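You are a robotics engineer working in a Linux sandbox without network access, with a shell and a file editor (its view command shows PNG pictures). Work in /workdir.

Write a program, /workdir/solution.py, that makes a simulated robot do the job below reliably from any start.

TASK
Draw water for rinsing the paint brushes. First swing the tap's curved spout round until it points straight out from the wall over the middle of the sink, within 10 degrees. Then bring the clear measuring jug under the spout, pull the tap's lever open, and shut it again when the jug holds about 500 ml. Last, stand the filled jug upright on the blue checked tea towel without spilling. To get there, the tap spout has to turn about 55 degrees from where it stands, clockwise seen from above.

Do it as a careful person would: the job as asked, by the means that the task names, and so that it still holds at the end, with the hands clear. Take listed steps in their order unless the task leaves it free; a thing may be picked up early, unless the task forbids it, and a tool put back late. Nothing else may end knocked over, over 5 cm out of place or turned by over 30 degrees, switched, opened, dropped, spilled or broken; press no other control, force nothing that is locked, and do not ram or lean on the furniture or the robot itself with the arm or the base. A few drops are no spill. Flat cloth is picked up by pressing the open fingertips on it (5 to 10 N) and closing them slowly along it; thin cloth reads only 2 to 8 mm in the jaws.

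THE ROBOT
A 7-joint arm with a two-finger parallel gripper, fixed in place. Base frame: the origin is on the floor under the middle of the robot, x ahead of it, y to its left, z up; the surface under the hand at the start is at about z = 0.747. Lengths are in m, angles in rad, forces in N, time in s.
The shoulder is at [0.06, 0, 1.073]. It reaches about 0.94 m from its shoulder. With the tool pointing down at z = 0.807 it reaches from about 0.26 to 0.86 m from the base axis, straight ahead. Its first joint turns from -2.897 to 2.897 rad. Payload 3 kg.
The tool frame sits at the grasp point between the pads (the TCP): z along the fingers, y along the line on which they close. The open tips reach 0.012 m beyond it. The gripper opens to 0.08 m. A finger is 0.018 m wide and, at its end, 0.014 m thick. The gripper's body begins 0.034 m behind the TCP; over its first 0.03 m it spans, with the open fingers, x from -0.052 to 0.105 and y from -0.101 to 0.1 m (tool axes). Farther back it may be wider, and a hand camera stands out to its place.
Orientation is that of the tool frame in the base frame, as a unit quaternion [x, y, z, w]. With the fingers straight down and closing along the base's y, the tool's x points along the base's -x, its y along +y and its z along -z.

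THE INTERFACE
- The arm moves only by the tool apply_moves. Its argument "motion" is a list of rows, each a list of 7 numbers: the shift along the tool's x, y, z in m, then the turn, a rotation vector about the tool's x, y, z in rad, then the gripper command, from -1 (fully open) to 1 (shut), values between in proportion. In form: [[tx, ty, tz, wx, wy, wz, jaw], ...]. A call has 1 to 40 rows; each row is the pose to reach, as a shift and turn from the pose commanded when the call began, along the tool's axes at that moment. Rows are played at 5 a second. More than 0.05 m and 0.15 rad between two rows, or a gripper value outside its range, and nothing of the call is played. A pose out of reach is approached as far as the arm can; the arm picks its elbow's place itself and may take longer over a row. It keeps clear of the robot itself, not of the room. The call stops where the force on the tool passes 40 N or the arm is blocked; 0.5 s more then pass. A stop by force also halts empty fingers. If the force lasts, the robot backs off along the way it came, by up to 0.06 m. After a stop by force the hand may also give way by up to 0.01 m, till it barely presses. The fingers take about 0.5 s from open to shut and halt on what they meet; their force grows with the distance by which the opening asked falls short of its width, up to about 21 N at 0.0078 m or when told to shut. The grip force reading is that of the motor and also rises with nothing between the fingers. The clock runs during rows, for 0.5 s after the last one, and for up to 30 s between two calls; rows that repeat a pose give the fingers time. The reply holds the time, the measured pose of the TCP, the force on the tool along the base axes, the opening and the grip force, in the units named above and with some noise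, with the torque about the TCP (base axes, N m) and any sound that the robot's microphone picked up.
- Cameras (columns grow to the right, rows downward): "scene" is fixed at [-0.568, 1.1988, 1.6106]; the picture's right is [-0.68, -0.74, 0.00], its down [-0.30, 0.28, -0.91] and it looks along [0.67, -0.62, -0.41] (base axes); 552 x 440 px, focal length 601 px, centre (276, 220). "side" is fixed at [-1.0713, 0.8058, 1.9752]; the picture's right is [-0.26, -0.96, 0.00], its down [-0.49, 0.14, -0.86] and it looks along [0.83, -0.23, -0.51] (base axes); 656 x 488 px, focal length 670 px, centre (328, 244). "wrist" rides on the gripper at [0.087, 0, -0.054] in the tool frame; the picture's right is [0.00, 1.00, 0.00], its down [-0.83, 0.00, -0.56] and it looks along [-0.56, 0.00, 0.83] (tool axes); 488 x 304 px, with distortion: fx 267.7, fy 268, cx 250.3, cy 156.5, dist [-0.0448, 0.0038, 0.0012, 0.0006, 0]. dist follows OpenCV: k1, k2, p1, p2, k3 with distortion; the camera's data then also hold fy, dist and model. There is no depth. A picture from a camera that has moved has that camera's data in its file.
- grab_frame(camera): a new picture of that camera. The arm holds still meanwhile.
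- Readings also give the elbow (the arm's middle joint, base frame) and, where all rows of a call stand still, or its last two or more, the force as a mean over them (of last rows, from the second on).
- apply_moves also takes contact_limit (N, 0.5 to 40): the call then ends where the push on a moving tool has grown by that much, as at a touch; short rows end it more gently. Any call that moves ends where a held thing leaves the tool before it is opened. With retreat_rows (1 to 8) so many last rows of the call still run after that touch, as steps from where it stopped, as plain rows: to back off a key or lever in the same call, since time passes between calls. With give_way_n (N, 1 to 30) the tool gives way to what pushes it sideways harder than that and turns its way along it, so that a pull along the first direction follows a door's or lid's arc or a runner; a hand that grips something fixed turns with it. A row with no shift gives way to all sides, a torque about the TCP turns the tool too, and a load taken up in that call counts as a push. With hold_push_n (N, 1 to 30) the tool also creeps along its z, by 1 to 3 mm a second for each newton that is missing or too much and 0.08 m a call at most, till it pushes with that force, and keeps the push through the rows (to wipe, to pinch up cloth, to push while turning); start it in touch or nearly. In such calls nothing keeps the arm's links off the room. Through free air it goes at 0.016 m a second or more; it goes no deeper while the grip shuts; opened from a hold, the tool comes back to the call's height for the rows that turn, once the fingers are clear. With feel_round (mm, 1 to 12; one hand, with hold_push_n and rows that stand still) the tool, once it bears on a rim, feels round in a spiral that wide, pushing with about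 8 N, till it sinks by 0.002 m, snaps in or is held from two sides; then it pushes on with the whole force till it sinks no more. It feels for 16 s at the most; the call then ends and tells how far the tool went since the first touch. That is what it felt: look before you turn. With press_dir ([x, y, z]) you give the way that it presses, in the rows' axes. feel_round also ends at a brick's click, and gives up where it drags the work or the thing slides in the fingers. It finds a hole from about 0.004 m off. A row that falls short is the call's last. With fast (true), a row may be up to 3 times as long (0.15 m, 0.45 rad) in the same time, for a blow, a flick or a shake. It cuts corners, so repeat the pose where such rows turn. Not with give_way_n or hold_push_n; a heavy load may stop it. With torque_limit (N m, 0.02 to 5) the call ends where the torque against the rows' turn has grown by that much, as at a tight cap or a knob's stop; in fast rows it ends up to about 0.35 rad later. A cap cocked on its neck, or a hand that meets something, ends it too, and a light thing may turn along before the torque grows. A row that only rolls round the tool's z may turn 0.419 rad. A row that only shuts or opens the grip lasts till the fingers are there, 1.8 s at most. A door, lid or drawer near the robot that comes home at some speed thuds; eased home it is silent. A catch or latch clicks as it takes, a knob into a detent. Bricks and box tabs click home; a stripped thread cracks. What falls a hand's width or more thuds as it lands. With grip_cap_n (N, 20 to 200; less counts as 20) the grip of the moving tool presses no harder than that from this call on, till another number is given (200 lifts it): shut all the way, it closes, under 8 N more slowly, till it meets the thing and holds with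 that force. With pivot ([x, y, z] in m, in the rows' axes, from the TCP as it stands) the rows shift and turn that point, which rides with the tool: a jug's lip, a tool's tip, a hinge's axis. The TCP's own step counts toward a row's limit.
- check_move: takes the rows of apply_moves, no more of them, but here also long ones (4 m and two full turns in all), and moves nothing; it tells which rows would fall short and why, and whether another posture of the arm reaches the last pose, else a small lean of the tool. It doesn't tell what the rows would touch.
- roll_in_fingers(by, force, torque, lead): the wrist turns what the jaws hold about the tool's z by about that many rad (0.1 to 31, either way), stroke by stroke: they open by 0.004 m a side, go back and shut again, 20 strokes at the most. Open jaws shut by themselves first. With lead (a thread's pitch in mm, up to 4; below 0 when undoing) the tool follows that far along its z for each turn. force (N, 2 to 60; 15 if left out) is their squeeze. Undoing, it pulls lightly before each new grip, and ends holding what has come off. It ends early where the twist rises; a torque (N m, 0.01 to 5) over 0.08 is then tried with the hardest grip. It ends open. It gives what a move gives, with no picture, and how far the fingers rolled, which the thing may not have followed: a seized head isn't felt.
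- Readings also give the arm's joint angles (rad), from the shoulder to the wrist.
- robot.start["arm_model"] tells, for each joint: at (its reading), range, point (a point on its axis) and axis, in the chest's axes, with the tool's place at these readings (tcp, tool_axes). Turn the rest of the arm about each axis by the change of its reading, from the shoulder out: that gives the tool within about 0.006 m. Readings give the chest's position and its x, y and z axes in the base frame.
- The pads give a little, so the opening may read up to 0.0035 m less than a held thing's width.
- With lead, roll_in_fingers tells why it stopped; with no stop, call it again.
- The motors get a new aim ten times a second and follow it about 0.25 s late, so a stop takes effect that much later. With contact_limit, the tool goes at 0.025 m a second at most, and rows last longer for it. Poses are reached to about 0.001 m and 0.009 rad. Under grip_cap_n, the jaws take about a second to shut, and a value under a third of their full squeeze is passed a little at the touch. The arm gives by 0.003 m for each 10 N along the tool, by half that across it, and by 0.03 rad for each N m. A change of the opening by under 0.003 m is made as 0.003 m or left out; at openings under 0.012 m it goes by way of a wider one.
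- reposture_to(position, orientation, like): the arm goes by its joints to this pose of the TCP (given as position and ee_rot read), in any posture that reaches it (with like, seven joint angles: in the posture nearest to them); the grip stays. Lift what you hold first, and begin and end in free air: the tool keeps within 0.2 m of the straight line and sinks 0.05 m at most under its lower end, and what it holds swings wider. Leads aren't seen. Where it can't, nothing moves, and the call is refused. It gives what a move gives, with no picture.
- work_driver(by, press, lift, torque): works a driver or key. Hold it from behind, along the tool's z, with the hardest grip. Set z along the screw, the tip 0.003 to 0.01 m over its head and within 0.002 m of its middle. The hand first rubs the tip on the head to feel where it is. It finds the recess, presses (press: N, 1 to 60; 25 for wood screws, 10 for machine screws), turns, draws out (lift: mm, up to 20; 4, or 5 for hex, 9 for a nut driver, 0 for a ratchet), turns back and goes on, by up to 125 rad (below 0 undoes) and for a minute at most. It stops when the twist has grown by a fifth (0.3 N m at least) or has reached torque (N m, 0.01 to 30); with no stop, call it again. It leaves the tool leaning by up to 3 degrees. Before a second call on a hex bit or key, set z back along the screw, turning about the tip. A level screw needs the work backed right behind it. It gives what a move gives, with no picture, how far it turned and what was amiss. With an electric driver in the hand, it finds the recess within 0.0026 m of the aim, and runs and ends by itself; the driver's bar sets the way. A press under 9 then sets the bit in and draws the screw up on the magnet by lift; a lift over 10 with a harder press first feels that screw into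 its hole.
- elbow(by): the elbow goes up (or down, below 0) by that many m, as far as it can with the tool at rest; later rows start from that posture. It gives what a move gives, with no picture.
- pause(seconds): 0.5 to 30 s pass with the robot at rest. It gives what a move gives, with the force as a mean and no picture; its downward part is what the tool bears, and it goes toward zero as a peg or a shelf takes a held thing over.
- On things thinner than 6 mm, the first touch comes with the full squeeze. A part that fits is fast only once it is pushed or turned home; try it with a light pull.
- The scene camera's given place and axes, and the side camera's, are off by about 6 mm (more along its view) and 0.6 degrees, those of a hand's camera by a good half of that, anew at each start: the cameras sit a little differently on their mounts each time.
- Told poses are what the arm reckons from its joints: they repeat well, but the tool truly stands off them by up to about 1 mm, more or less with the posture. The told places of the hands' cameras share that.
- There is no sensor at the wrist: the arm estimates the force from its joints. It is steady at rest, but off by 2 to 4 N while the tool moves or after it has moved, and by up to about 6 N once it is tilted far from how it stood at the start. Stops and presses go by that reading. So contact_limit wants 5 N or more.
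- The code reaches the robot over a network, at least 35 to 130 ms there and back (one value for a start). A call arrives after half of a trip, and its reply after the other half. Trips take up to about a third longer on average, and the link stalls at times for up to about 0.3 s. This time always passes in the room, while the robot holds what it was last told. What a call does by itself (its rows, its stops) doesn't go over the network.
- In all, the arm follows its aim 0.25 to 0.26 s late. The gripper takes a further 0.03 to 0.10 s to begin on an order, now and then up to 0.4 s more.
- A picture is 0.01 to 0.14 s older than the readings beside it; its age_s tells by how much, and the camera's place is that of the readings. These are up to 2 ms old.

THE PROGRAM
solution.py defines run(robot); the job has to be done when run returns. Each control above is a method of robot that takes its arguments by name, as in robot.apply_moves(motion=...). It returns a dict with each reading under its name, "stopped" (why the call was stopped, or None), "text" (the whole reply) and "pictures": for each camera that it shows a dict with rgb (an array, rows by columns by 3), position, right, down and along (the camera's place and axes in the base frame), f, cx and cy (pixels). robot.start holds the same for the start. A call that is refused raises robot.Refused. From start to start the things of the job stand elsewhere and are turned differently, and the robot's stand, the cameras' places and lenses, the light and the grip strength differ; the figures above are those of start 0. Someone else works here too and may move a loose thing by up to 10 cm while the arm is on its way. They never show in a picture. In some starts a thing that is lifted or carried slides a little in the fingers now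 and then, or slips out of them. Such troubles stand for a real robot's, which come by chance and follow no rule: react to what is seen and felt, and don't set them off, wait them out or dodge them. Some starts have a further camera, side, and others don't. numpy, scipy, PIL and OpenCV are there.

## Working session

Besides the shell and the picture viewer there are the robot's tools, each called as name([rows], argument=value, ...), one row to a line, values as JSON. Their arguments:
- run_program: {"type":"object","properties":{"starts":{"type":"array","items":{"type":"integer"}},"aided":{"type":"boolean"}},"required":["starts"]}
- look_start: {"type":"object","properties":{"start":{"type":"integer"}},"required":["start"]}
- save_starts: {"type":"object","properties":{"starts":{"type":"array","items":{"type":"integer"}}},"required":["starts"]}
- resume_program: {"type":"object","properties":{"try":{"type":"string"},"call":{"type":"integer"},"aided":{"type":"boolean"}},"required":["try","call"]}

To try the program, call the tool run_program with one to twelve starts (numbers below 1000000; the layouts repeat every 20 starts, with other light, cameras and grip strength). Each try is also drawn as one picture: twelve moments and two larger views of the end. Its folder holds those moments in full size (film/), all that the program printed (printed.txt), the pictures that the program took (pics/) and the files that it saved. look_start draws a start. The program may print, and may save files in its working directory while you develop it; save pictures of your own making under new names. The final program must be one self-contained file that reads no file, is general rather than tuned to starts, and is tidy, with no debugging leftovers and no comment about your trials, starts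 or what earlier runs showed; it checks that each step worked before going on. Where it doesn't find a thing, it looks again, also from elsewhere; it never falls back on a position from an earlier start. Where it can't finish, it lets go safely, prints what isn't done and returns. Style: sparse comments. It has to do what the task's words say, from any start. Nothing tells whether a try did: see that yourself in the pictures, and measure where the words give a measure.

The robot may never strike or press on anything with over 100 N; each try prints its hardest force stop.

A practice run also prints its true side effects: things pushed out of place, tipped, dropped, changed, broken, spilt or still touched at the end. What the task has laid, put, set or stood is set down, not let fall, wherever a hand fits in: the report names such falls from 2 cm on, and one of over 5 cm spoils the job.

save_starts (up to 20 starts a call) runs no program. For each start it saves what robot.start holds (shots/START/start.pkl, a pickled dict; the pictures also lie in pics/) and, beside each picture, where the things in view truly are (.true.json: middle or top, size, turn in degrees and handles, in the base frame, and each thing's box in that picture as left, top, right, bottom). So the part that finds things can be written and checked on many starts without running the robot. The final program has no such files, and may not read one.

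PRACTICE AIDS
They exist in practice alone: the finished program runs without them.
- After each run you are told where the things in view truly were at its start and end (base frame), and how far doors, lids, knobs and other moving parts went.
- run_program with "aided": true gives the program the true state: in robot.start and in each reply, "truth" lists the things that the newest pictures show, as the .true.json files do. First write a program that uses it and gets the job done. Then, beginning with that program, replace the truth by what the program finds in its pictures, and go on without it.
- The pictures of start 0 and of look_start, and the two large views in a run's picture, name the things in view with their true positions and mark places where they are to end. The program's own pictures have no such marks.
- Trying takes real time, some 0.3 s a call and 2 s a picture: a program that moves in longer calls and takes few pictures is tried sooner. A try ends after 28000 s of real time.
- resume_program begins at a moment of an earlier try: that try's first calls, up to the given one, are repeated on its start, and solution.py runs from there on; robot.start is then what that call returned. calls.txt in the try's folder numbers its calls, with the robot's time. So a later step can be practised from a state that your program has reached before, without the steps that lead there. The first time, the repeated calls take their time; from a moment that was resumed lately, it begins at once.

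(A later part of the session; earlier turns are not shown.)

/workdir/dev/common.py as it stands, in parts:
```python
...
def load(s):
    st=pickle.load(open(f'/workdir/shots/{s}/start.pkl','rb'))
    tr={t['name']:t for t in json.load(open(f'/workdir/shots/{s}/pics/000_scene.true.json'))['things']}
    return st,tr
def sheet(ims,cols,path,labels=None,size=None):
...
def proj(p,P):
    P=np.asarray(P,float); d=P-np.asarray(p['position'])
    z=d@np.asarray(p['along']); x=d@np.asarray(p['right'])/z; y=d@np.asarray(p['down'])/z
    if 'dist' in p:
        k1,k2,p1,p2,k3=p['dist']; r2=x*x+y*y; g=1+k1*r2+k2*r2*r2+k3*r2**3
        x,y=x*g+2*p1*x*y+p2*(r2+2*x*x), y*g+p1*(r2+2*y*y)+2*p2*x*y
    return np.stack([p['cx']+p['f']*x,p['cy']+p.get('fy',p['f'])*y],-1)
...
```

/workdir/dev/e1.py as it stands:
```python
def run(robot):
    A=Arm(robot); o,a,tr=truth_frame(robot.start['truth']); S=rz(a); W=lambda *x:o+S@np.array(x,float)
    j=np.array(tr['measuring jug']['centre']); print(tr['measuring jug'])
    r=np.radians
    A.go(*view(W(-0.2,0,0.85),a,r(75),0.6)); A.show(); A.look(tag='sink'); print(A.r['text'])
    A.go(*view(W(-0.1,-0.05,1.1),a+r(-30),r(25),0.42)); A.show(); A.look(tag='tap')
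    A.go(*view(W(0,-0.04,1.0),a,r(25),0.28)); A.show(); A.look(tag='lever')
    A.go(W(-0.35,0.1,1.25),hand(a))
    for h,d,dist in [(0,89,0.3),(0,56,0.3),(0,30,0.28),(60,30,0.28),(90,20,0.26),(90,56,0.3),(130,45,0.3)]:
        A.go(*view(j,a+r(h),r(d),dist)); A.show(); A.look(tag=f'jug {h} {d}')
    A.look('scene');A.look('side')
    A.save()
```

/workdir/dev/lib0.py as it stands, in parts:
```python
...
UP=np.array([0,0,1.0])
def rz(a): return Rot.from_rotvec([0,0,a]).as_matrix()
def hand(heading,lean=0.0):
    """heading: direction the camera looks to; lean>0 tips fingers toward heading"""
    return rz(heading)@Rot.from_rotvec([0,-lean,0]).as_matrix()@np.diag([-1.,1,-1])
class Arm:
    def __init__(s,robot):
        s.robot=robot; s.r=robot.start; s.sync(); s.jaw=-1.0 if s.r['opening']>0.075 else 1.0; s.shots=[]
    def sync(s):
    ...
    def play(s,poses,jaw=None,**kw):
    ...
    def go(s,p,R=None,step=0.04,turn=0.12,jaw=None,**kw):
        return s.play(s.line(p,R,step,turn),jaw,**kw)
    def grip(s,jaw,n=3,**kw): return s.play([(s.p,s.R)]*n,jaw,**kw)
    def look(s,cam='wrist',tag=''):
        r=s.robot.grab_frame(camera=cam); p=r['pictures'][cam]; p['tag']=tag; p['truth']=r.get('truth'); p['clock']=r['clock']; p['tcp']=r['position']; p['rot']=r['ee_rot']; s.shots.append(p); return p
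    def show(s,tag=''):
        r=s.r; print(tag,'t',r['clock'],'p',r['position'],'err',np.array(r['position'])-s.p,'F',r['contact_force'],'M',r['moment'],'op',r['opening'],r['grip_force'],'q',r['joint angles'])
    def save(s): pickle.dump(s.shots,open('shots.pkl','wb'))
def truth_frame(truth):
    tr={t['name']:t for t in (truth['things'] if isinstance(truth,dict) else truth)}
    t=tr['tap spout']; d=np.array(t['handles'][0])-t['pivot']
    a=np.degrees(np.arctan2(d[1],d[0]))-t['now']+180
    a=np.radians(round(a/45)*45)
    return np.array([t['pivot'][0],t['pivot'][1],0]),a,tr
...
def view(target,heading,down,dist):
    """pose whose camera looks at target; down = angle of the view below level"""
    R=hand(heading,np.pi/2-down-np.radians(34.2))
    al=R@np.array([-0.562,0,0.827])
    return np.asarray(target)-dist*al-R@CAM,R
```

run_program(starts=[6], aided=true)

```text
start 6: the program crashed; ended at 3 s after 2 calls; force stops 0; side effects: none; picture: runs/002_start6/film.png
truly, at the start (base frame, m): tap spout middle [0.705, 0.403, 1.182], turned to 55.0 degrees (shut 0.0, open 60.0); measuring jug middle [0.225, 0.508, 0.982], turned -62.0 degrees; tea towel middle [0.056, 0.62, 0.913], its own corners [[0.255, 0.657, 0.911], [0.25, 0.659, 0.913], [0.247, 0.654, 0.914], [0.243, 0.65, 0.916]], 26% lying open
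truly, at the end (base frame, m): tap spout middle [0.705, 0.403, 1.182], turned to 55.0 degrees (shut 0.0, open 60.0); measuring jug middle [0.225, 0.508, 0.982], turned -62.0 degrees; tea towel middle [0.056, 0.62, 0.913], its own corners [[0.255, 0.657, 0.911], [0.25, 0.659, 0.913], [0.247, 0.654, 0.914], [0.243, 0.65, 0.916]], 26% lying open
truly, parts that move: tap spout turns from 0 (shut) to 60 (open) degrees: 55 at the start, 55 to 55 on the way, 55 at the end
{'name': 'measuring jug', 'centre': [0.225, 0.508, 0.982], 'size': [0.173, 0.12, 0.145], 'yaw': -62.0, 'tilt': 0, 'foot_top_z': [0.91, 1.055], 'handles': [[0.264, 0.437, 0.99]]}
 t 2.3 p [0.4865, 0.2744, 1.3498] err [ 0.0002  0.0011 -0.0001] F [0.1, 0.4, -0.5] M [-0.06, -0.08, -0.07] op 0.08 0.0 q [0.346, 0.284, 0.367, 0.92, -0.166, 2.286, -0.161]
Traceback (most recent call last):
  File "solution.py", line 55, in run
    A.go(*view(W(-0.2,0,0.85),a,r(75),0.6)); A.show(); A.look(tag='sink'); print(A.r['text'])
                                                       ~~~~~~^^^^^^^^^^^^
  File "solution.py", line 35, in look
    r=s.robot.grab_frame(camera=cam); p=r['pictures'][cam]; p['tag']=tag; p['truth']=r.get('truth'); p['clock']=r['clock']; p['tcp']=r['position']; p['rot']=r['ee_rot']; s.shots.append(p); return p
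                                                                                                                ~^^^^^^^^^
KeyError: 'clock'
```

```bash
cd /workdir/dev; sed -i "s/p\['clock'\]=r\['clock'\]; p\['tcp'\]=r\['position'\]; p\['rot'\]=r\['ee_rot'\];/p['clock']=r.get('clock',s.r['clock']); p['tcp']=s.r['position']; p['rot']=s.r['ee_rot']; p['text']=r['text'];/" lib0.py; sed -i "s/A.look(tag='sink'); print(A.r\['text'\])/print(A.look(tag='sink')['text']); print(A.r['text'], A.r.keys(), A.r['pictures'].keys())/" e1.py; cat lib0.py e1.py > ../solution.py
```

```text
(no output)
```

run_program(starts=[6], aided=true)

```text
start 6: the program ran to its end; ended at 25 s after 23 calls; force stops 0; side effects: none; picture: runs/003_start6/film.png
truly, at the start (base frame, m): tap spout middle [0.705, 0.403, 1.182], turned to 55.0 degrees (shut 0.0, open 60.0); measuring jug middle [0.225, 0.508, 0.982], turned -62.0 degrees; tea towel middle [0.056, 0.62, 0.913], its own corners [[0.255, 0.657, 0.911], [0.25, 0.659, 0.913], [0.247, 0.654, 0.914], [0.243, 0.65, 0.916]], 26% lying open
truly, at the end (base frame, m): tap spout middle [0.705, 0.403, 1.182], turned to 55.0 degrees (shut 0.0, open 60.0); measuring jug middle [0.225, 0.508, 0.982], turned -62.0 degrees; tea towel middle [0.056, 0.62, 0.913], its own corners [[0.255, 0.657, 0.911], [0.25, 0.659, 0.913], [0.247, 0.654, 0.914], [0.243, 0.65, 0.916]], 26% lying open; plug middle [0.553, 0.61, 0.926], turned -45.0 degrees; spray bottle middle [0.204, 0.868, 1.045], turned 135.0 degrees; tap lever middle [0.734, 0.437, 0.982], turned to -0.0 degrees (shut 0.0, open 40.0)
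truly, parts that move: tap spout turns from 0 (shut) to 60 (open) degrees: 55 at the start, 55 to 55 on the way, 55 at the end; tap lever turns from 0 (shut) to 40 (open) degrees: -0 at the start, -0 to -0 on the way, -0 at the end; spray bottle trigger turns from 0 (shut) to 20 (open) degrees: -0 at the start, -0 to -0 on the way, -0 at the end
62.0, 'tilt': 0, 'foot_top_z': [0.91, 1.055], 'handles': [[0.264, 0.437, 0.99]]}
 t 2.3 p [0.4865, 0.2744, 1.3498] err [ 0.0002  0.0011 -0.0001] F [0.1, 0.4, -0.5] M [-0.06, -0.08, -0.07] op 0.08 0.0 q [0.346, 0.284, 0.367, 0.92, -0.166, 2.286, -0.161]
taken
clock: 2.3
position: [0.4865, 0.2744, 1.3498]
ee_rot: [-0.378, 0.91, -0.064, -0.155]
contact_force: [0.1, 0.4, -0.5]
moment: [-0.06, -0.08, -0.07]
opening: 0.08
grip_force: 0.0
joint angles: [0.346, 0.284, 0.367, 0.92, -0.166, 2.286, -0.161]
elbow: [0.203, 0.0829, 1.3549]
joints allow a turn about the tool's z of: [2.269, -3.665]
chest position: [0.0001, -0.0, 1.0731]
chest axes: [[1.0, 0.0001, -0.0001], [-0.0001, 1.0, -0.0001], [0.0001, 0.0001, 1.0]] dict_keys(['stopped', 'text', 'clock', 'position', 'ee_rot', 'contact_force', 'moment', 'opening', 'grip_force', 'joint angles', 'elbow', "joints allow a turn about the tool's z of", 'chest position', 'chest axes', 'truth', 'pictures']) dict_keys([])
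 t 5.0 p [0.3882, 0.3004, 1.2759] err [ 0.0003 -0.0005  0.0002] F [1.8, -1.2, 0.7] M [0.26, 0.18, -0.01] op 0.08 0.0 q [0.269, -0.696, 0.417, 2.309, 0.075, 0.981, 0.377]
 t 7.3 p [0.6128, 0.3437, 1.1161] err [-0.0005  0.     -0.0004] F [0.8, -1.4, -0.8] M [0.35, 0.1, -0.04] op 0.08 0.0 q [0.314, 0.065, 0.236, 2.058, 0.22, 0.51, -0.407]
 t 11.8 p [0.2521, 0.5354, 1.1888] err [ 0.0002  0.0005 -0.0003] F [0.5, -0.7, 1.6] M [0.1, -0.07, -0.12] op 0.08 0.1 q [0.728, 0.522, 0.621, 1.105, 0.009, 2.101, 0.579]
 t 13.7 p [0.1677, 0.4506, 1.1764] err [-0.0001 -0.0002  0.    ] F [0.2, -1.5, 1.1] M [0.13, -0.09, -0.02] op 0.08 0.0 q [0.618, -0.386, 0.613, 2.122, 0.229, 1.347, 0.356]
 t 15.3 p [0.1266, 0.4086, 1.1113] err [0.001  0.     0.0001] F [2.1, -1.2, 1.4] M [0.23, 0.18, 0.08] op 0.08 0.0 q [0.764, -0.799, 0.695, 2.672, 0.333, 0.766, 0.401]
 t 17.9 p [0.2614, 0.3723, 1.1113] err [0.     0.0001 0.0001] F [0.3, -0.9, 0.8] M [0.1, -0.08, -0.14] op 0.08 0.0 q [1.11, -0.571, -0.126, 2.62, 0.368, 0.813, -1.059]
 t 19.7 p [0.3256, 0.4079, 1.0789] err [0.0001 0.0004 0.0009] F [-2.0, -1.6, 0.6] M [0.28, -0.39, -0.19] op 0.08 0.0 q [1.29, -0.206, -0.471, 2.323, 0.621, 1.065, -1.859]
 t 21.7 p [0.283, 0.4505, 1.1764] err [ 0.0008 -0.0003  0.    ] F [0.0, 0.0, -1.9] M [0.06, -0.01, -0.15] op 0.08 0.0 q [1.278, -0.187, -0.152, 2.005, -0.035, 1.326, -1.211]
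 t 24.0 p [0.3407, 0.4978, 1.1574] err [-0.0004 -0.      0.    ] F [-1.0, -0.6, 0.0] M [0.08, -0.24, -0.13] op 0.08 0.1 q [1.225, 0.084, -0.234, 1.733, 0.187, 1.417, -2.101]
```

```bash
cd /workdir; ls runs/003_start6 runs/003_start6/*/; cat runs/003_start6/calls.txt | head -8 | cut -c1-300; cd dev; python3 - <<'E'
from common import *
S=pickle.load(open('../runs/003_start6/shots.pkl','rb'))
sheet([p['rgb'] for p in S[:9]],3,'t.png',[p['tag'] for p in S],(660,411))
seen=set()
for p in S:
    T=p['truth']; T=T['things'] if isinstance(T,dict) else T
    for t in T:
        if t['name'] not in seen: seen.add(t['name']); print(t)
E
```

```text
runs/003_start6:
calls.txt
film
film.png
pics
printed.txt
shots.pkl
solution.py

runs/003_start6/film/:
00_0s.png
01_5s.png
02_5s.png
03_12s.png
04_12s.png
05_18s.png
06_18s.png
07_24s.png
08_24s.png
09_24s.png
10_24s.png
11_25s.png

runs/003_start6/pics/:
000_scene.json
000_scene.png
000_side.json
000_side.png
000_wrist.json
000_wrist.png
002_wrist.json
002_wrist.png
005_wrist.json
005_wrist.png
007_wrist.json
007_wrist.png
011_wrist.json
011_wrist.png
013_wrist.json
013_wrist.png
015_wrist.json
015_wrist.png
018_wrist.json
018_wrist.png
020_wrist.json
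020_wrist.png
022_wrist.json
022_wrist.png
025_wrist.json
025_wrist.png
026_scene.json
026_scene.png
027_side.json
027_side.png
1 2.3 s apply_moves
2 2.4 s grab_frame
3 5.0 s apply_moves
4 5.2 s grab_frame
5 7.3 s apply_moves
6 7.5 s grab_frame
7 9.5 s apply_moves
8 11.8 s apply_moves
{'name': 'tap spout', 'centre': [0.705, 0.403, 1.182], 'handles': [[0.725, 0.292, 1.146]], 'moves': 'turns', 'axis': [0.0, 0.0, 1.0], 'pivot': [0.692, 0.479, 1.002], 'now': 55.0, 'shut_open': [0.0, 60.0]}
{'name': 'measuring jug', 'centre': [0.225, 0.508, 0.982], 'size': [0.173, 0.12, 0.145], 'yaw': -62.0, 'tilt': 0, 'foot_top_z': [0.91, 1.055], 'handles': [[0.264, 0.437, 0.99]]}
{'name': 'tea towel', 'centre': [0.056, 0.62, 0.913], 'corners': [[-0.144, 0.586, 0.911], [0.019, 0.425, 0.912], [0.255, 0.657, 0.911], [0.088, 0.817, 0.911]], 'top_z': 0.926, 'own_corners': [[0.255, 0.657, 0.911], [0.25, 0.659, 0.913], [0.247, 0.654, 0.914], [0.243, 0.65, 0.916]], 'lies_open': 0.26}
{'name': 'tap lever', 'centre': [0.734, 0.437, 0.982], 'handles': [[0.738, 0.433, 1.048]], 'moves': 'turns', 'axis': [0.71, -0.71, 0.0], 'pivot': [0.724, 0.447, 0.962], 'now': -0.0, 'shut_open': [0.0, 40.0]}
{'name': 'plug', 'centre': [0.553, 0.61, 0.926], 'size': [0.068, 0.068, 0.027], 'yaw': -45.0, 'tilt': 0, 'foot_top_z': [0.912, 0.939], 'handles': [[0.553, 0.61, 0.935]]}
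{'name': 'spray bottle', 'centre': [0.204, 0.868, 1.045], 'size': [0.111, 0.058, 0.27], 'yaw': 135.0, 'tilt': 0, 'foot_top_z': [0.91, 1.18]}
{'name': 'spray bottle trigger', 'centre': [0.23, 0.842, 1.135], 'handles': [[0.234, 0.838, 1.13]], 'moves': 'turns', 'axis': [0.71, 0.71, 0.0], 'pivot': [0.227, 0.845, 1.158], 'now': -0.0, 'shut_open': [0.0, 20.0]}
```

View /workdir/dev/t.png

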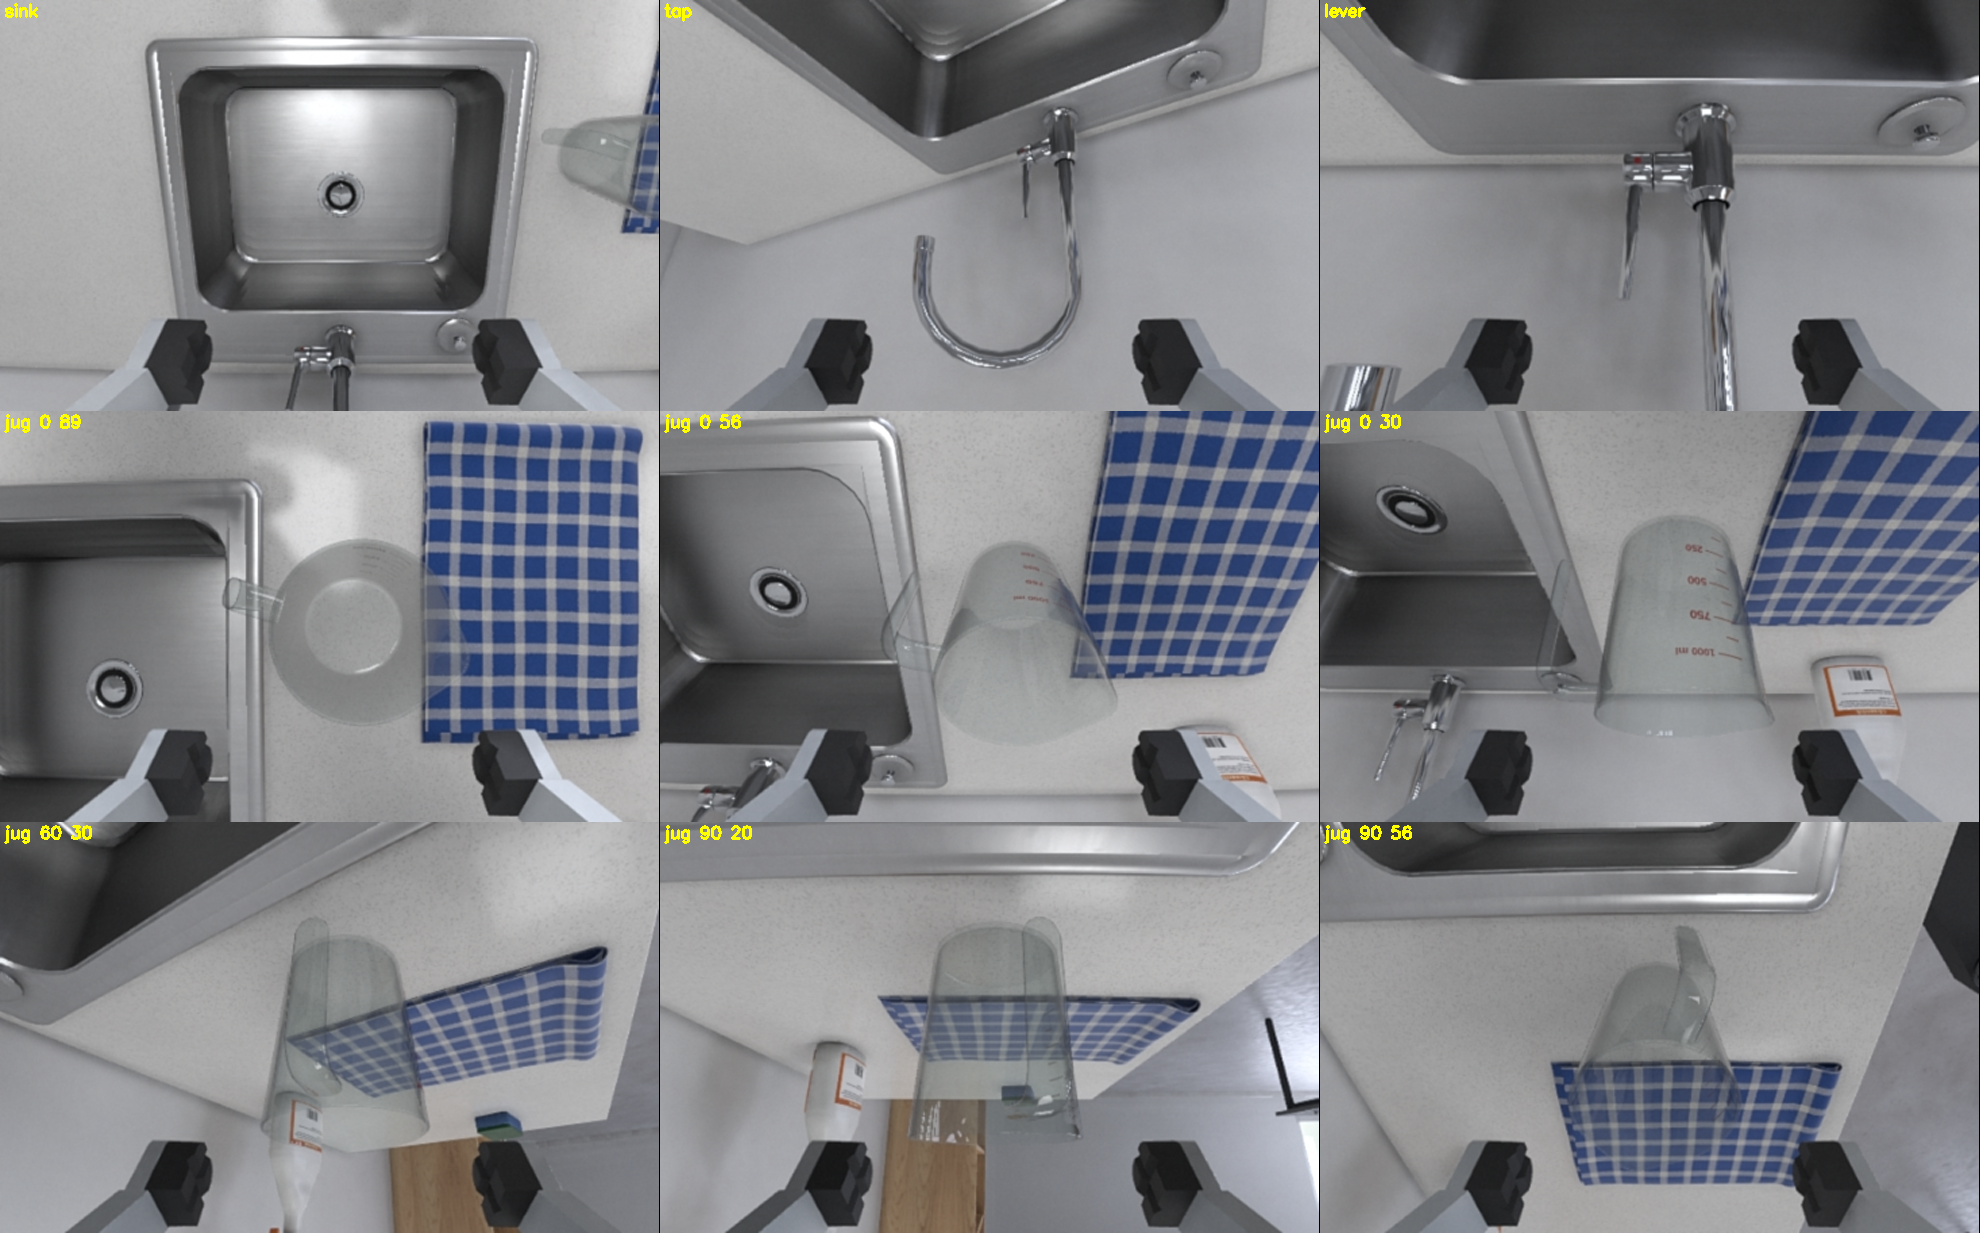

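```bash
cd /workdir/dev; cat >> common.py <<'E'
def plane(p,o,ex,ey,xr,yr,res,grid=0.02,gain=None,off=0.5):
    x=np.arange(xr[0],xr[1],res);y=np.arange(yr[1],yr[0],-res)
    X,Y=np.meshgrid(x,y)
    P=np.asarray(o)+X[...,None]*np.asarray(ex)+Y[...,None]*np.asarray(ey)
    q=(proj(p,P)-off).astype(np.float32)
    im=cv2.remap(p['rgb'],q[...,0],q[...,1],cv2.INTER_CUBIC)
    if gain: im=np.clip((im.astype(float)-gain[0])*255/(gain[1]-gain[0]),0,255).astype(np.uint8)
    if grid:
        for k in range(int(np.ceil(xr[0]/grid)),int(xr[1]/grid)+1):
            c=int(round((k*grid-xr[0])/res)); im[::4,c:c+1]=(255,255,0); cv2.putText(im,'%d'%round(k*grid*1000),(c,12),0,.4,(255,0,0))
        for k in range(int(np.ceil(yr[0]/grid)),int(yr[1]/grid)+1):
            c=int(round((yr[1]-k*grid)/res)); im[c:c+1,::4]=(255,255,0); cv2.putText(im,'%d'%round(k*grid*1000),(0,c),0,.4,(255,0,0))
    return im
E
python3 - <<'E'
from common import *
S=pickle.load(open('../runs/003_start6/shots.pkl','rb'))
y=np.radians(-62);ex=np.array([np.cos(y),np.sin(y),0]);ey=np.array([-ex[1],ex[0],0]);c=np.array([.225,.508,0.91]);Z=np.array([0,0,1.])
ims=[plane(S[5],c,ex,Z,(-.1,.1),(-.02,.18),0.00033,gain=(60,190)),plane(S[3],c+Z*.145,ex,ey,(-.1,.1),(-.1,.1),0.00033,gain=(60,200)),plane(S[3],c,ex,ey,(-.1,.1),(-.1,.1),0.00033,gain=(60,200))]
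o=np.array([.692,.479,0]);y=np.radians(-80);ex=np.array([np.cos(y),np.sin(y),0])
ims.append(plane(S[1],o,ex,Z,(-.08,.28),(0.9,1.3),0.00066))
y=np.radians(-45);ex=np.array([np.cos(y),np.sin(y),0])
ims.append(plane(S[2],o,ex,Z,(-.06,.14),(0.9,1.1),0.00033))
ims.append(plane(S[0],o+Z*0.747,ex,(.7071,.7071,0),(-.25,.25),(-.45,.05),0.00083,0.05))
sheet(ims,3,'t.png')
E
```

```text
(no output)
```

View /workdir/dev/t.png

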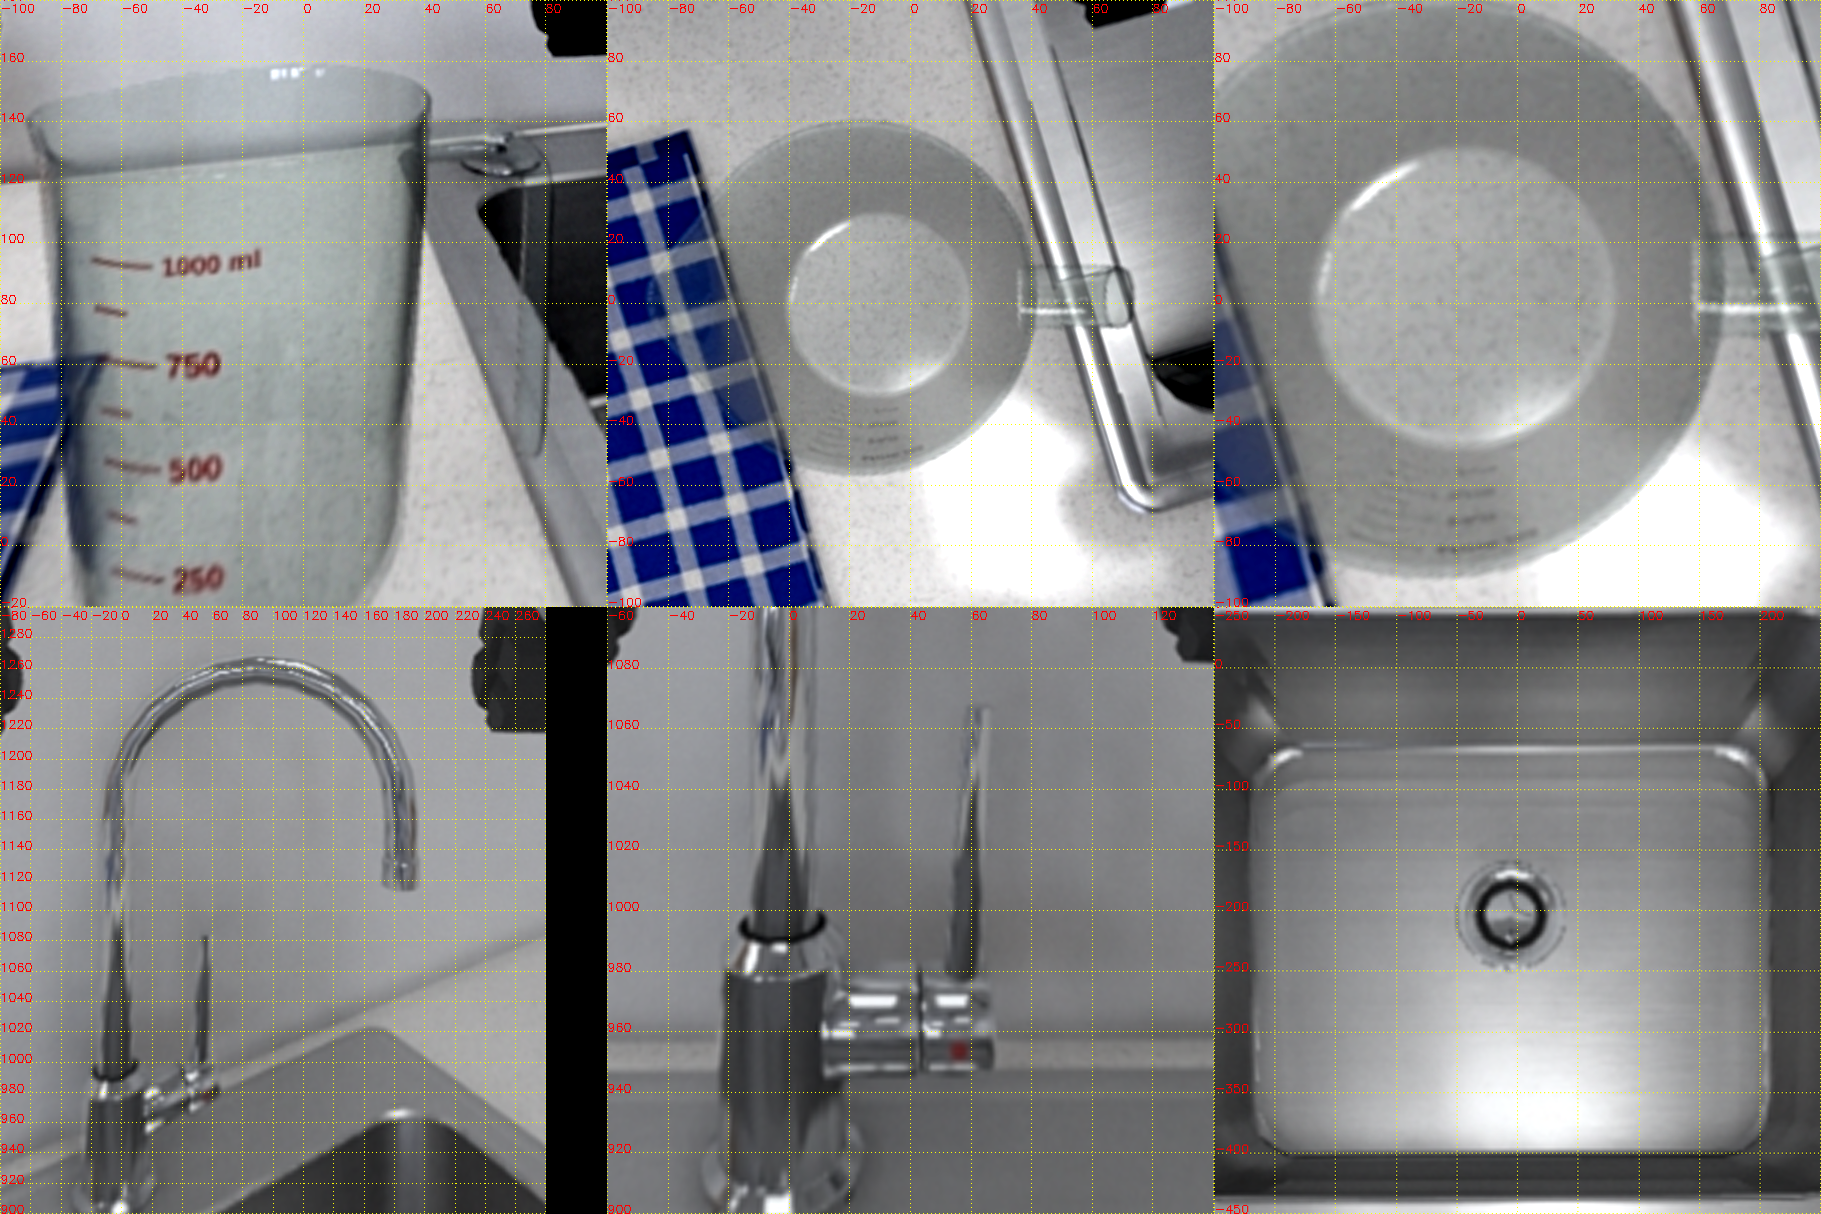

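```bash
cd /workdir/dev; cat >> lib0.py <<'E'
r=np.radians
def jaw_for(w): return float(np.clip(1-w/0.04,-1,1))
def dirv(a): return np.array([np.cos(a),np.sin(a),0.0])
def rim_pose(c,phi,side,lean,depth,taper=r(4)):
    """c: foot centre; phi: direction axis->grip"""
    h=phi+side*np.pi/2
    R=Rot.from_rotvec(taper*np.cross(UP,dirv(phi))).as_matrix()@hand(h,lean)
    return c+UP*(0.145-depth)+dirv(phi)*(0.059-0.069*depth),R
def things(p):
    T=p['truth']; T=T['things'] if isinstance(T,dict) else T
    return {t['name']:t for t in T}
E
cat > e2.py <<'E'
def run(robot):
    A=Arm(robot); o,a,tr=truth_frame(robot.start['truth']); S=rz(a); W=lambda *x:o+S@np.array(x,float)
    J=tr['measuring jug']; yaw=r(J['yaw']); c=np.array(J['centre'])-0.0175*dirv(yaw); c[2]=0.91
    def sp(ang,back=0):
        d=a+np.pi+ang
        R=hand(a+ang*0.6,r(60)); return o+dirv(d)*0.177+UP*1.2145-R[:,2]*back,R
    A.go(*sp(r(55),0.08)); A.show('pre'); A.look(tag='pre spout')
    A.go(*sp(r(55)),step=0.02,contact_limit=8); A.show('at'); A.grip(jaw_for(0.026)); A.look(tag='at spout')
    for k in range(5):
        A.play([sp(r(x)) for x in np.linspace(55-11*k,44-11*k,4)[1:]]); A.show('sw')
    A.grip(1); A.show('shut'); print(things(A.look(tag='swung'))['tap spout'])
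    A.grip(jaw_for(0.06)); A.go(*sp(0,0.12))
    # jug
    phi=a+r(190)
    p,R=rim_pose(c,phi,-1,0,0.027)
    A.go(p+UP*0.08,R,jaw=jaw_for(0.05)); A.show('pre jug'); A.look(tag='pre jug')
    A.go(p,R,step=0.02,contact_limit=6); A.show('down'); A.grip(1,5); A.show('grip'); A.look(tag='grip')
    A.go(p+UP*0.03,step=0.01); A.r=robot.pause(seconds=1); A.show('lift'); print(things(A.look(tag='lift'))['measuring jug']); A.look('scene')
    cs=W(-0.205,0,0.747)
    p2,R2=rim_pose(W(-0.28,0,0.94),a+np.pi,-1,0,0.027)
    A.go(p2,R2,step=0.03); A.show('over')
    p3,R3=rim_pose(cs,a+np.pi,-1,0,0.027)
    A.go(p2-UP*0.17,step=0.03); A.go(p3+UP*0.02,step=0.02,contact_limit=8); A.show('under')
    A.go(p3-UP*0.015,step=0.004,contact_limit=5); A.show('set'); print(things(A.look(tag='set'))['measuring jug']); A.look('scene'); A.look('side')
    A.grip(jaw_for(0.04)); A.go(A.p+UP*0.05-dirv(a)*0.004,step=0.02); A.go(A.p+UP*0.08-dirv(a)*0.08); A.show('clear'); print(things(A.look(tag='released'))['measuring jug'])
    A.go(*view(W(-0.2,0,0.82),a+r(30),r(50),0.33)); A.show(); A.look(tag='empty')
    A.save()
E
cat lib0.py e2.py > ../solution.py
```

```text
(no output)
```

run_program(starts=[6], aided=true)

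```text
start 6: the program ran to its end; ended at 52 s after 36 calls; force stops 0; side effects: none; picture: runs/004_start6/film.png
truly, at the start (base frame, m): tap spout middle [0.705, 0.403, 1.182], turned to 55.0 degrees (shut 0.0, open 60.0); measuring jug middle [0.225, 0.508, 0.982], turned -62.0 degrees; tea towel middle [0.056, 0.62, 0.913], its own corners [[0.255, 0.657, 0.911], [0.25, 0.659, 0.913], [0.247, 0.654, 0.914], [0.243, 0.65, 0.916]], 26% lying open
truly, at the end (base frame, m): tap spout middle [0.636, 0.424, 1.182], turned to -0.0 degrees (shut 0.0, open 60.0); measuring jug middle [0.552, 0.32, 0.812], turned -67.0 degrees; tea towel middle [0.056, 0.62, 0.913], its own corners [[0.255, 0.657, 0.911], [0.25, 0.659, 0.913], [0.247, 0.654, 0.914], [0.243, 0.65, 0.916]], 26% lying open; tap lever middle [0.734, 0.437, 0.982], turned to -0.0 degrees (shut 0.0, open 40.0); plug middle [0.553, 0.61, 0.926], turned -45.0 degrees
truly, parts that move: tap spout turns from 0 (shut) to 60 (open) degrees: 55 at the start, -0.1 to 55.4 on the way, -0 at the end; tap lever turns from 0 (shut) to 40 (open) degrees: -0 at the start, -0 to -0 on the way, -0 at the end
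284] err [-0.0007  0.0008  0.0004] F [-0.4, -0.8, 0.1] M [0.11, -0.18, -0.13] op 0.0498 0.0 q [0.658, -0.18, 0.654, 2.367, 0.113, 0.853, -1.293]
grip t 30.3 p [0.1833, 0.4773, 1.0283] err [-0.0007  0.0007  0.0003] F [-0.7, -1.3, -0.5] M [0.19, -0.11, -0.06] op 0.0044 41.8 q [0.658, -0.18, 0.654, 2.367, 0.117, 0.853, -1.297]
lift t 33.5 p [0.1834, 0.477, 1.0583] err [-0.0006  0.0004  0.0003] F [-0.1, -1.1, 0.0] M [0.04, -0.01, -0.16] op 0.0044 42.0 q [0.667, -0.225, 0.635, 2.325, 0.14, 0.939, -1.316]
{'name': 'measuring jug', 'centre': [0.223, 0.511, 1.013], 'size': [0.173, 0.12, 0.145], 'yaw': -57.0, 'tilt': 0, 'foot_top_z': [0.94, 1.086], 'handles': [[0.266, 0.443, 1.02]]}
over t 36.8 p [0.4537, 0.2409, 1.0581] err [0.0001 0.0003 0.0001] F [0.1, -0.2, 0.3] M [0.06, -0.12, -0.05] op 0.0044 42.5 q [0.363, -0.279, 0.175, 2.423, 0.084, 0.93, -1.874]
under t 42.3 p [0.5064, 0.2941, 0.8852] err [-0.0002  0.0005  0.0002] F [2.0, -1.4, -0.6] M [0.05, 0.18, -0.06] op 0.0044 42.4 q [0.389, 0.237, 0.185, 2.327, -0.054, 0.517, -1.744]
STOP clock: 44.8
position: [0.5067, 0.2941, 0.8583]
ee_rot: [0.924, -0.382, 0.012, -0.033]
contact_force: [-0.2, -1.3, 1.8]
moment: [0.25, -0.06, -0.19]
opening: 0.0044
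grip_force: 41.9
joint angles: [0.391, 0.3, 0.18, 2.327, -0.077, 0.452, -1.73]
elbow: [0.2131, 0.079, 1.3512]
joints allow a turn about the tool's z of: [4.538, -2.618]
chest position: [0.0, -0.0001, 1.0731]
chest axes: [[1.0, 0.0, 0.0], [0.0, 1.0, 0.0], [0.0, 0.0, 1.0]]
stopped in row 9: the force on the tool changed by as much as was asked; the commanded pose now lies on the row's line, as far along as the tool got
set t 44.8 p [0.5067, 0.2941, 0.8583] err [0. 0. 0.] F [-0.2, -1.3, 1.8] M [0.25, -0.06, -0.19] op 0.0044 41.9 q [0.391, 0.3, 0.18, 2.327, -0.077, 0.452, -1.73]
{'name': 'measuring jug', 'centre': [0.552, 0.321, 0.813], 'size': [0.173, 0.12, 0.145], 'yaw': -67.0, 'tilt': 0, 'foot_top_z': [0.74, 0.885], 'handles': [[0.583, 0.246, 0.82]]}
clear t 49.2 p [0.4463, 0.2346, 0.9885] err [-0.001  -0.0001  0.0002] F [0.3, -0.1, 0.7] M [0.03, -0.12, 0.04] op 0.0404 0.1 q [0.344, -0.204, 0.197, 2.548, 0.093, 0.724, -1.885]
{'name': 'measuring jug', 'centre': [0.552, 0.32, 0.812], 'size': [0.173, 0.12, 0.145], 'yaw': -67.0, 'tilt': 0, 'foot_top_z': [0.74, 0.885], 'handles': [[0.583, 0.246, 0.82]]}
 t 51.8 p [0.5187, 0.2213, 1.0274] err [-0.0008 -0.0003 -0.0004] F [0.0, -2.1, 0.4] M [0.41, -0.14, -0.16] op 0.0404 0.1 q [0.222, -0.094, 0.206, 2.314, 0.131, 0.859, -0.965]
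```

```bash
cd /workdir; head -c 1800 runs/004_start6/printed.txt; tail -3 runs/004_start6/calls.txt; cd dev; cat > sh.py <<'E'
import sys
from common import *
d=sorted(glob.glob(f'../runs/{int(sys.argv[1]):03d}_*'))[0]
S=pickle.load(open(d+'/shots.pkl','rb'))
if len(sys.argv)>2: S=[S[int(i)] for i in sys.argv[2].split(',')]
cols=4 if len(S)>9 else 3
sheet([p['rgb'][::-1,::-1] if 'dist' in p else p['rgb'] for p in S],cols,'t.png',[p.get('tag','') for p in S],(488,320))
E
python3 sh.py 4
```

```text
pre t 3.5 p [0.7088, 0.2366, 1.2542] err [ 0.0005 -0.0003 -0.0003] F [-0.3, -0.9, 2.1] M [-0.04, 0.11, 0.01] op 0.08 0.0 q [0.286, 0.187, -0.152, 1.616, 1.124, 1.164, -1.606]
at t 7.5 p [0.7228, 0.3046, 1.2145] err [ 0.0001 -0.0001  0.    ] F [0.2, -2.3, 0.4] M [0.24, 0.05, 0.06] op 0.08 0.0 q [0.347, 0.29, -0.093, 1.574, 1.154, 1.035, -1.613]
STOP clock: 10.3
position: [0.6893, 0.3008, 1.214]
ee_rot: [-0.512, 0.7, 0.283, 0.411]
contact_force: [-2.4, -2.5, 2.0]
moment: [-0.4, -0.59, 0.04]
opening: 0.0252
grip_force: 36.3
joint angles: [0.389, 0.136, -0.075, 1.789, 1.183, 0.845, -1.618]
elbow: [0.1768, 0.0418, 1.3749]
joints allow a turn about the tool's z of: [3.665, -1.92]
chest position: [0.0002, -0.0001, 1.0731]
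chest axes: [[1.0, 0.0, -0.0002], [0.0, 1.0, 0.0], [0.0002, 0.0, 1.0]]
stopped in row 3: the held thing left the tool; the commanded pose is now the measured one
sw t 10.3 p [0.6893, 0.3008, 1.214] err [0. 0. 0.] F [-2.4, -2.5, 2.0] M [-0.4, -0.59, 0.04] op 0.0252 36.3 q [0.389, 0.136, -0.075, 1.789, 1.183, 0.845, -1.618]
sw t 11.5 p [0.6554, 0.3047, 1.214] err [ 0.0002 -0.0012 -0.0005] F [0.4, -5.1, -0.7] M [-0.25, -0.3, 0.17] op 0.0244 34.4 q [0.433, 0.016, -0.04, 1.95, 1.204, 0.658, -1.56]
sw t 12.8 p [0.622, 0.3157, 1.214] err [-0.0008 -0.0004 -0.0005] F [-0.5, -5.8, -0.9] M [-0.3, -0.18, 0.31] op 0.0238 30.4 q [0.476, -0.075, 0.012, 2.072, 1.244, 0.471, -1.504]
sw t 14.0 p [0.5922, 0.3321, 1.2141] err [-0.0008 -0.0002 -0.0004] F [1.2, -4.7, -0.9] M [-0.12, -0.24, 0.21] op 0.0232 27.9 q [0.518, -0.131, 0.082, 2.154, 1.253, 0.272, -1.4]
sw t 15.8 p [0.5667, 0.3544, 1.2144] err [-0.0001  0.0006 -0.0001] F [1.2, -2.5, 2.9] M [0.23, 0.19, 0.14] op 0.026 0.0 q [0.541, -0.145, 0.171, 2.204, 1.178, 0.084, -1.196]
shut t 17.2 p [0.5667, 0.3543, 1.2145] err [-0.0034 49.3 s grab_frame
35 51.8 s apply_moves
36 51.9 s grab_frame
```

View /workdir/dev/t.png

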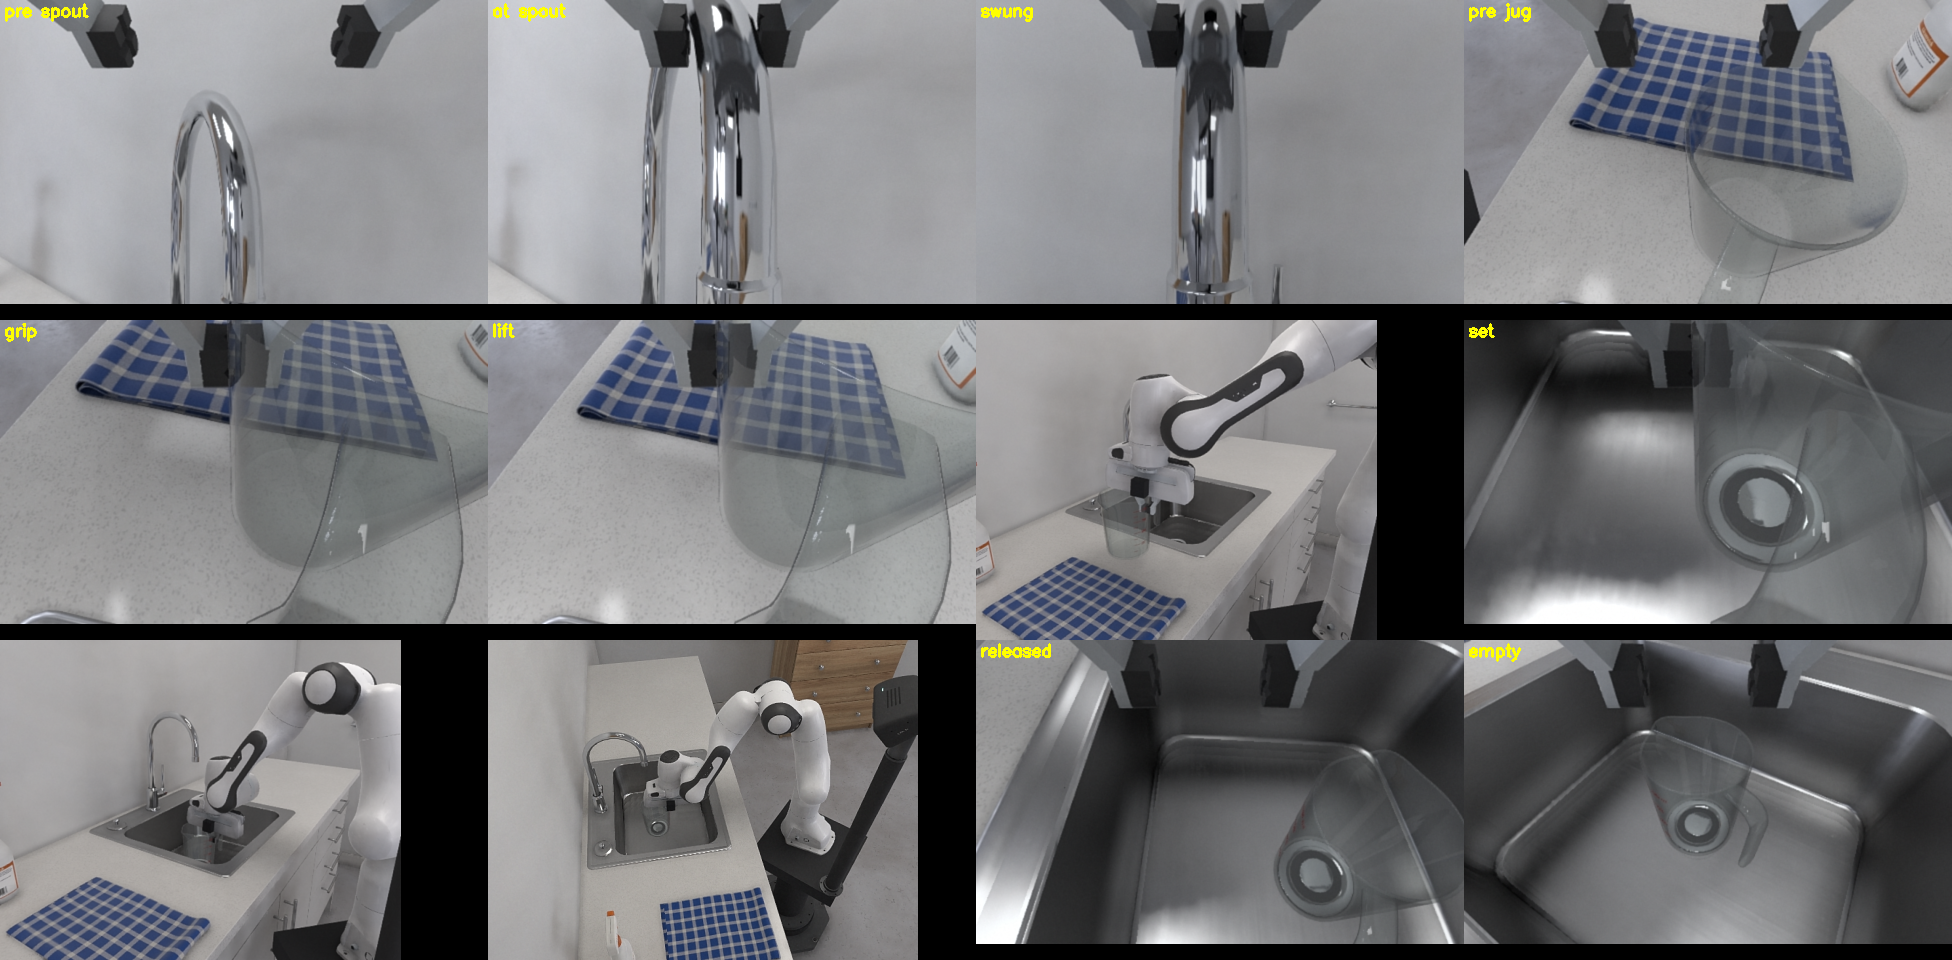

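```bash
cd /workdir/dev; cat > e3.py <<'E'
def run(robot):
    A=Arm(robot); o=np.array([.692,.479,0]); a=r(45); S=rz(a); W=lambda *x:o+S@np.array(x,float)
    A.r=robot.pause(seconds=0.5) if 'position' not in A.r else A.r
    def lv(ang,back=0):
        T=Rot.from_rotvec(-ang*S[:,1]).as_matrix(); piv=W(0,0,0.962)
        R=T@hand(a+r(35),r(55)); return piv+T@(W(0,-0.065,1.048)-piv)-R[:,2]*back,R
    vw=view(W(-0.2,0,0.81),a+r(30),r(40),0.27)
    A.go(*vw); A.look(tag='empty')
    A.go(*lv(0,0.08),jaw=jaw_for(0.04)); A.show('pre'); A.look(tag='pre lever'); A.look('scene')
    A.go(*lv(0),step=0.02,contact_limit=8); A.show('at'); A.grip(1); A.show('grip'); A.look(tag='lever')
    A.play([lv(r(x)) for x in np.linspace(0,15,4)[1:]]); A.show('open'); 
    A.grip(jaw_for(0.04),2); A.go(*lv(r(15),0.06)); A.show('back');print(things(A.look(tag='open')))
    A.go(*vw); A.show('view')
    for k in range(5):
        p=A.look(tag='t %.1f'%A.r['clock']); print(A.r['clock'],things(p)['measuring jug']); A.r=robot.pause(seconds=2)
    print(A.r['text'])
    A.look('scene')
    A.go(*lv(r(15),0.06)); A.go(*lv(r(15)),step=0.02); A.grip(1); A.show('grip')
    A.play([lv(r(x)) for x in np.linspace(15,-1,4)[1:]]); A.show('shut'); 
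    A.grip(jaw_for(0.04),2); A.go(*lv(0,0.08)); print(things(A.look(tag='shut')))
    A.go(*vw); print(things(A.look(tag='full'))['measuring jug'])
    A.save()
E
sed -i "s/s.robot=robot; s.r=robot.start; s.sync()/s.robot=robot; s.r=robot.start if 'position' in robot.start else robot.pause(seconds=0.5); s.sync()/" lib0.py
cat lib0.py e3.py > ../solution.py
```

```text
(no output)
```

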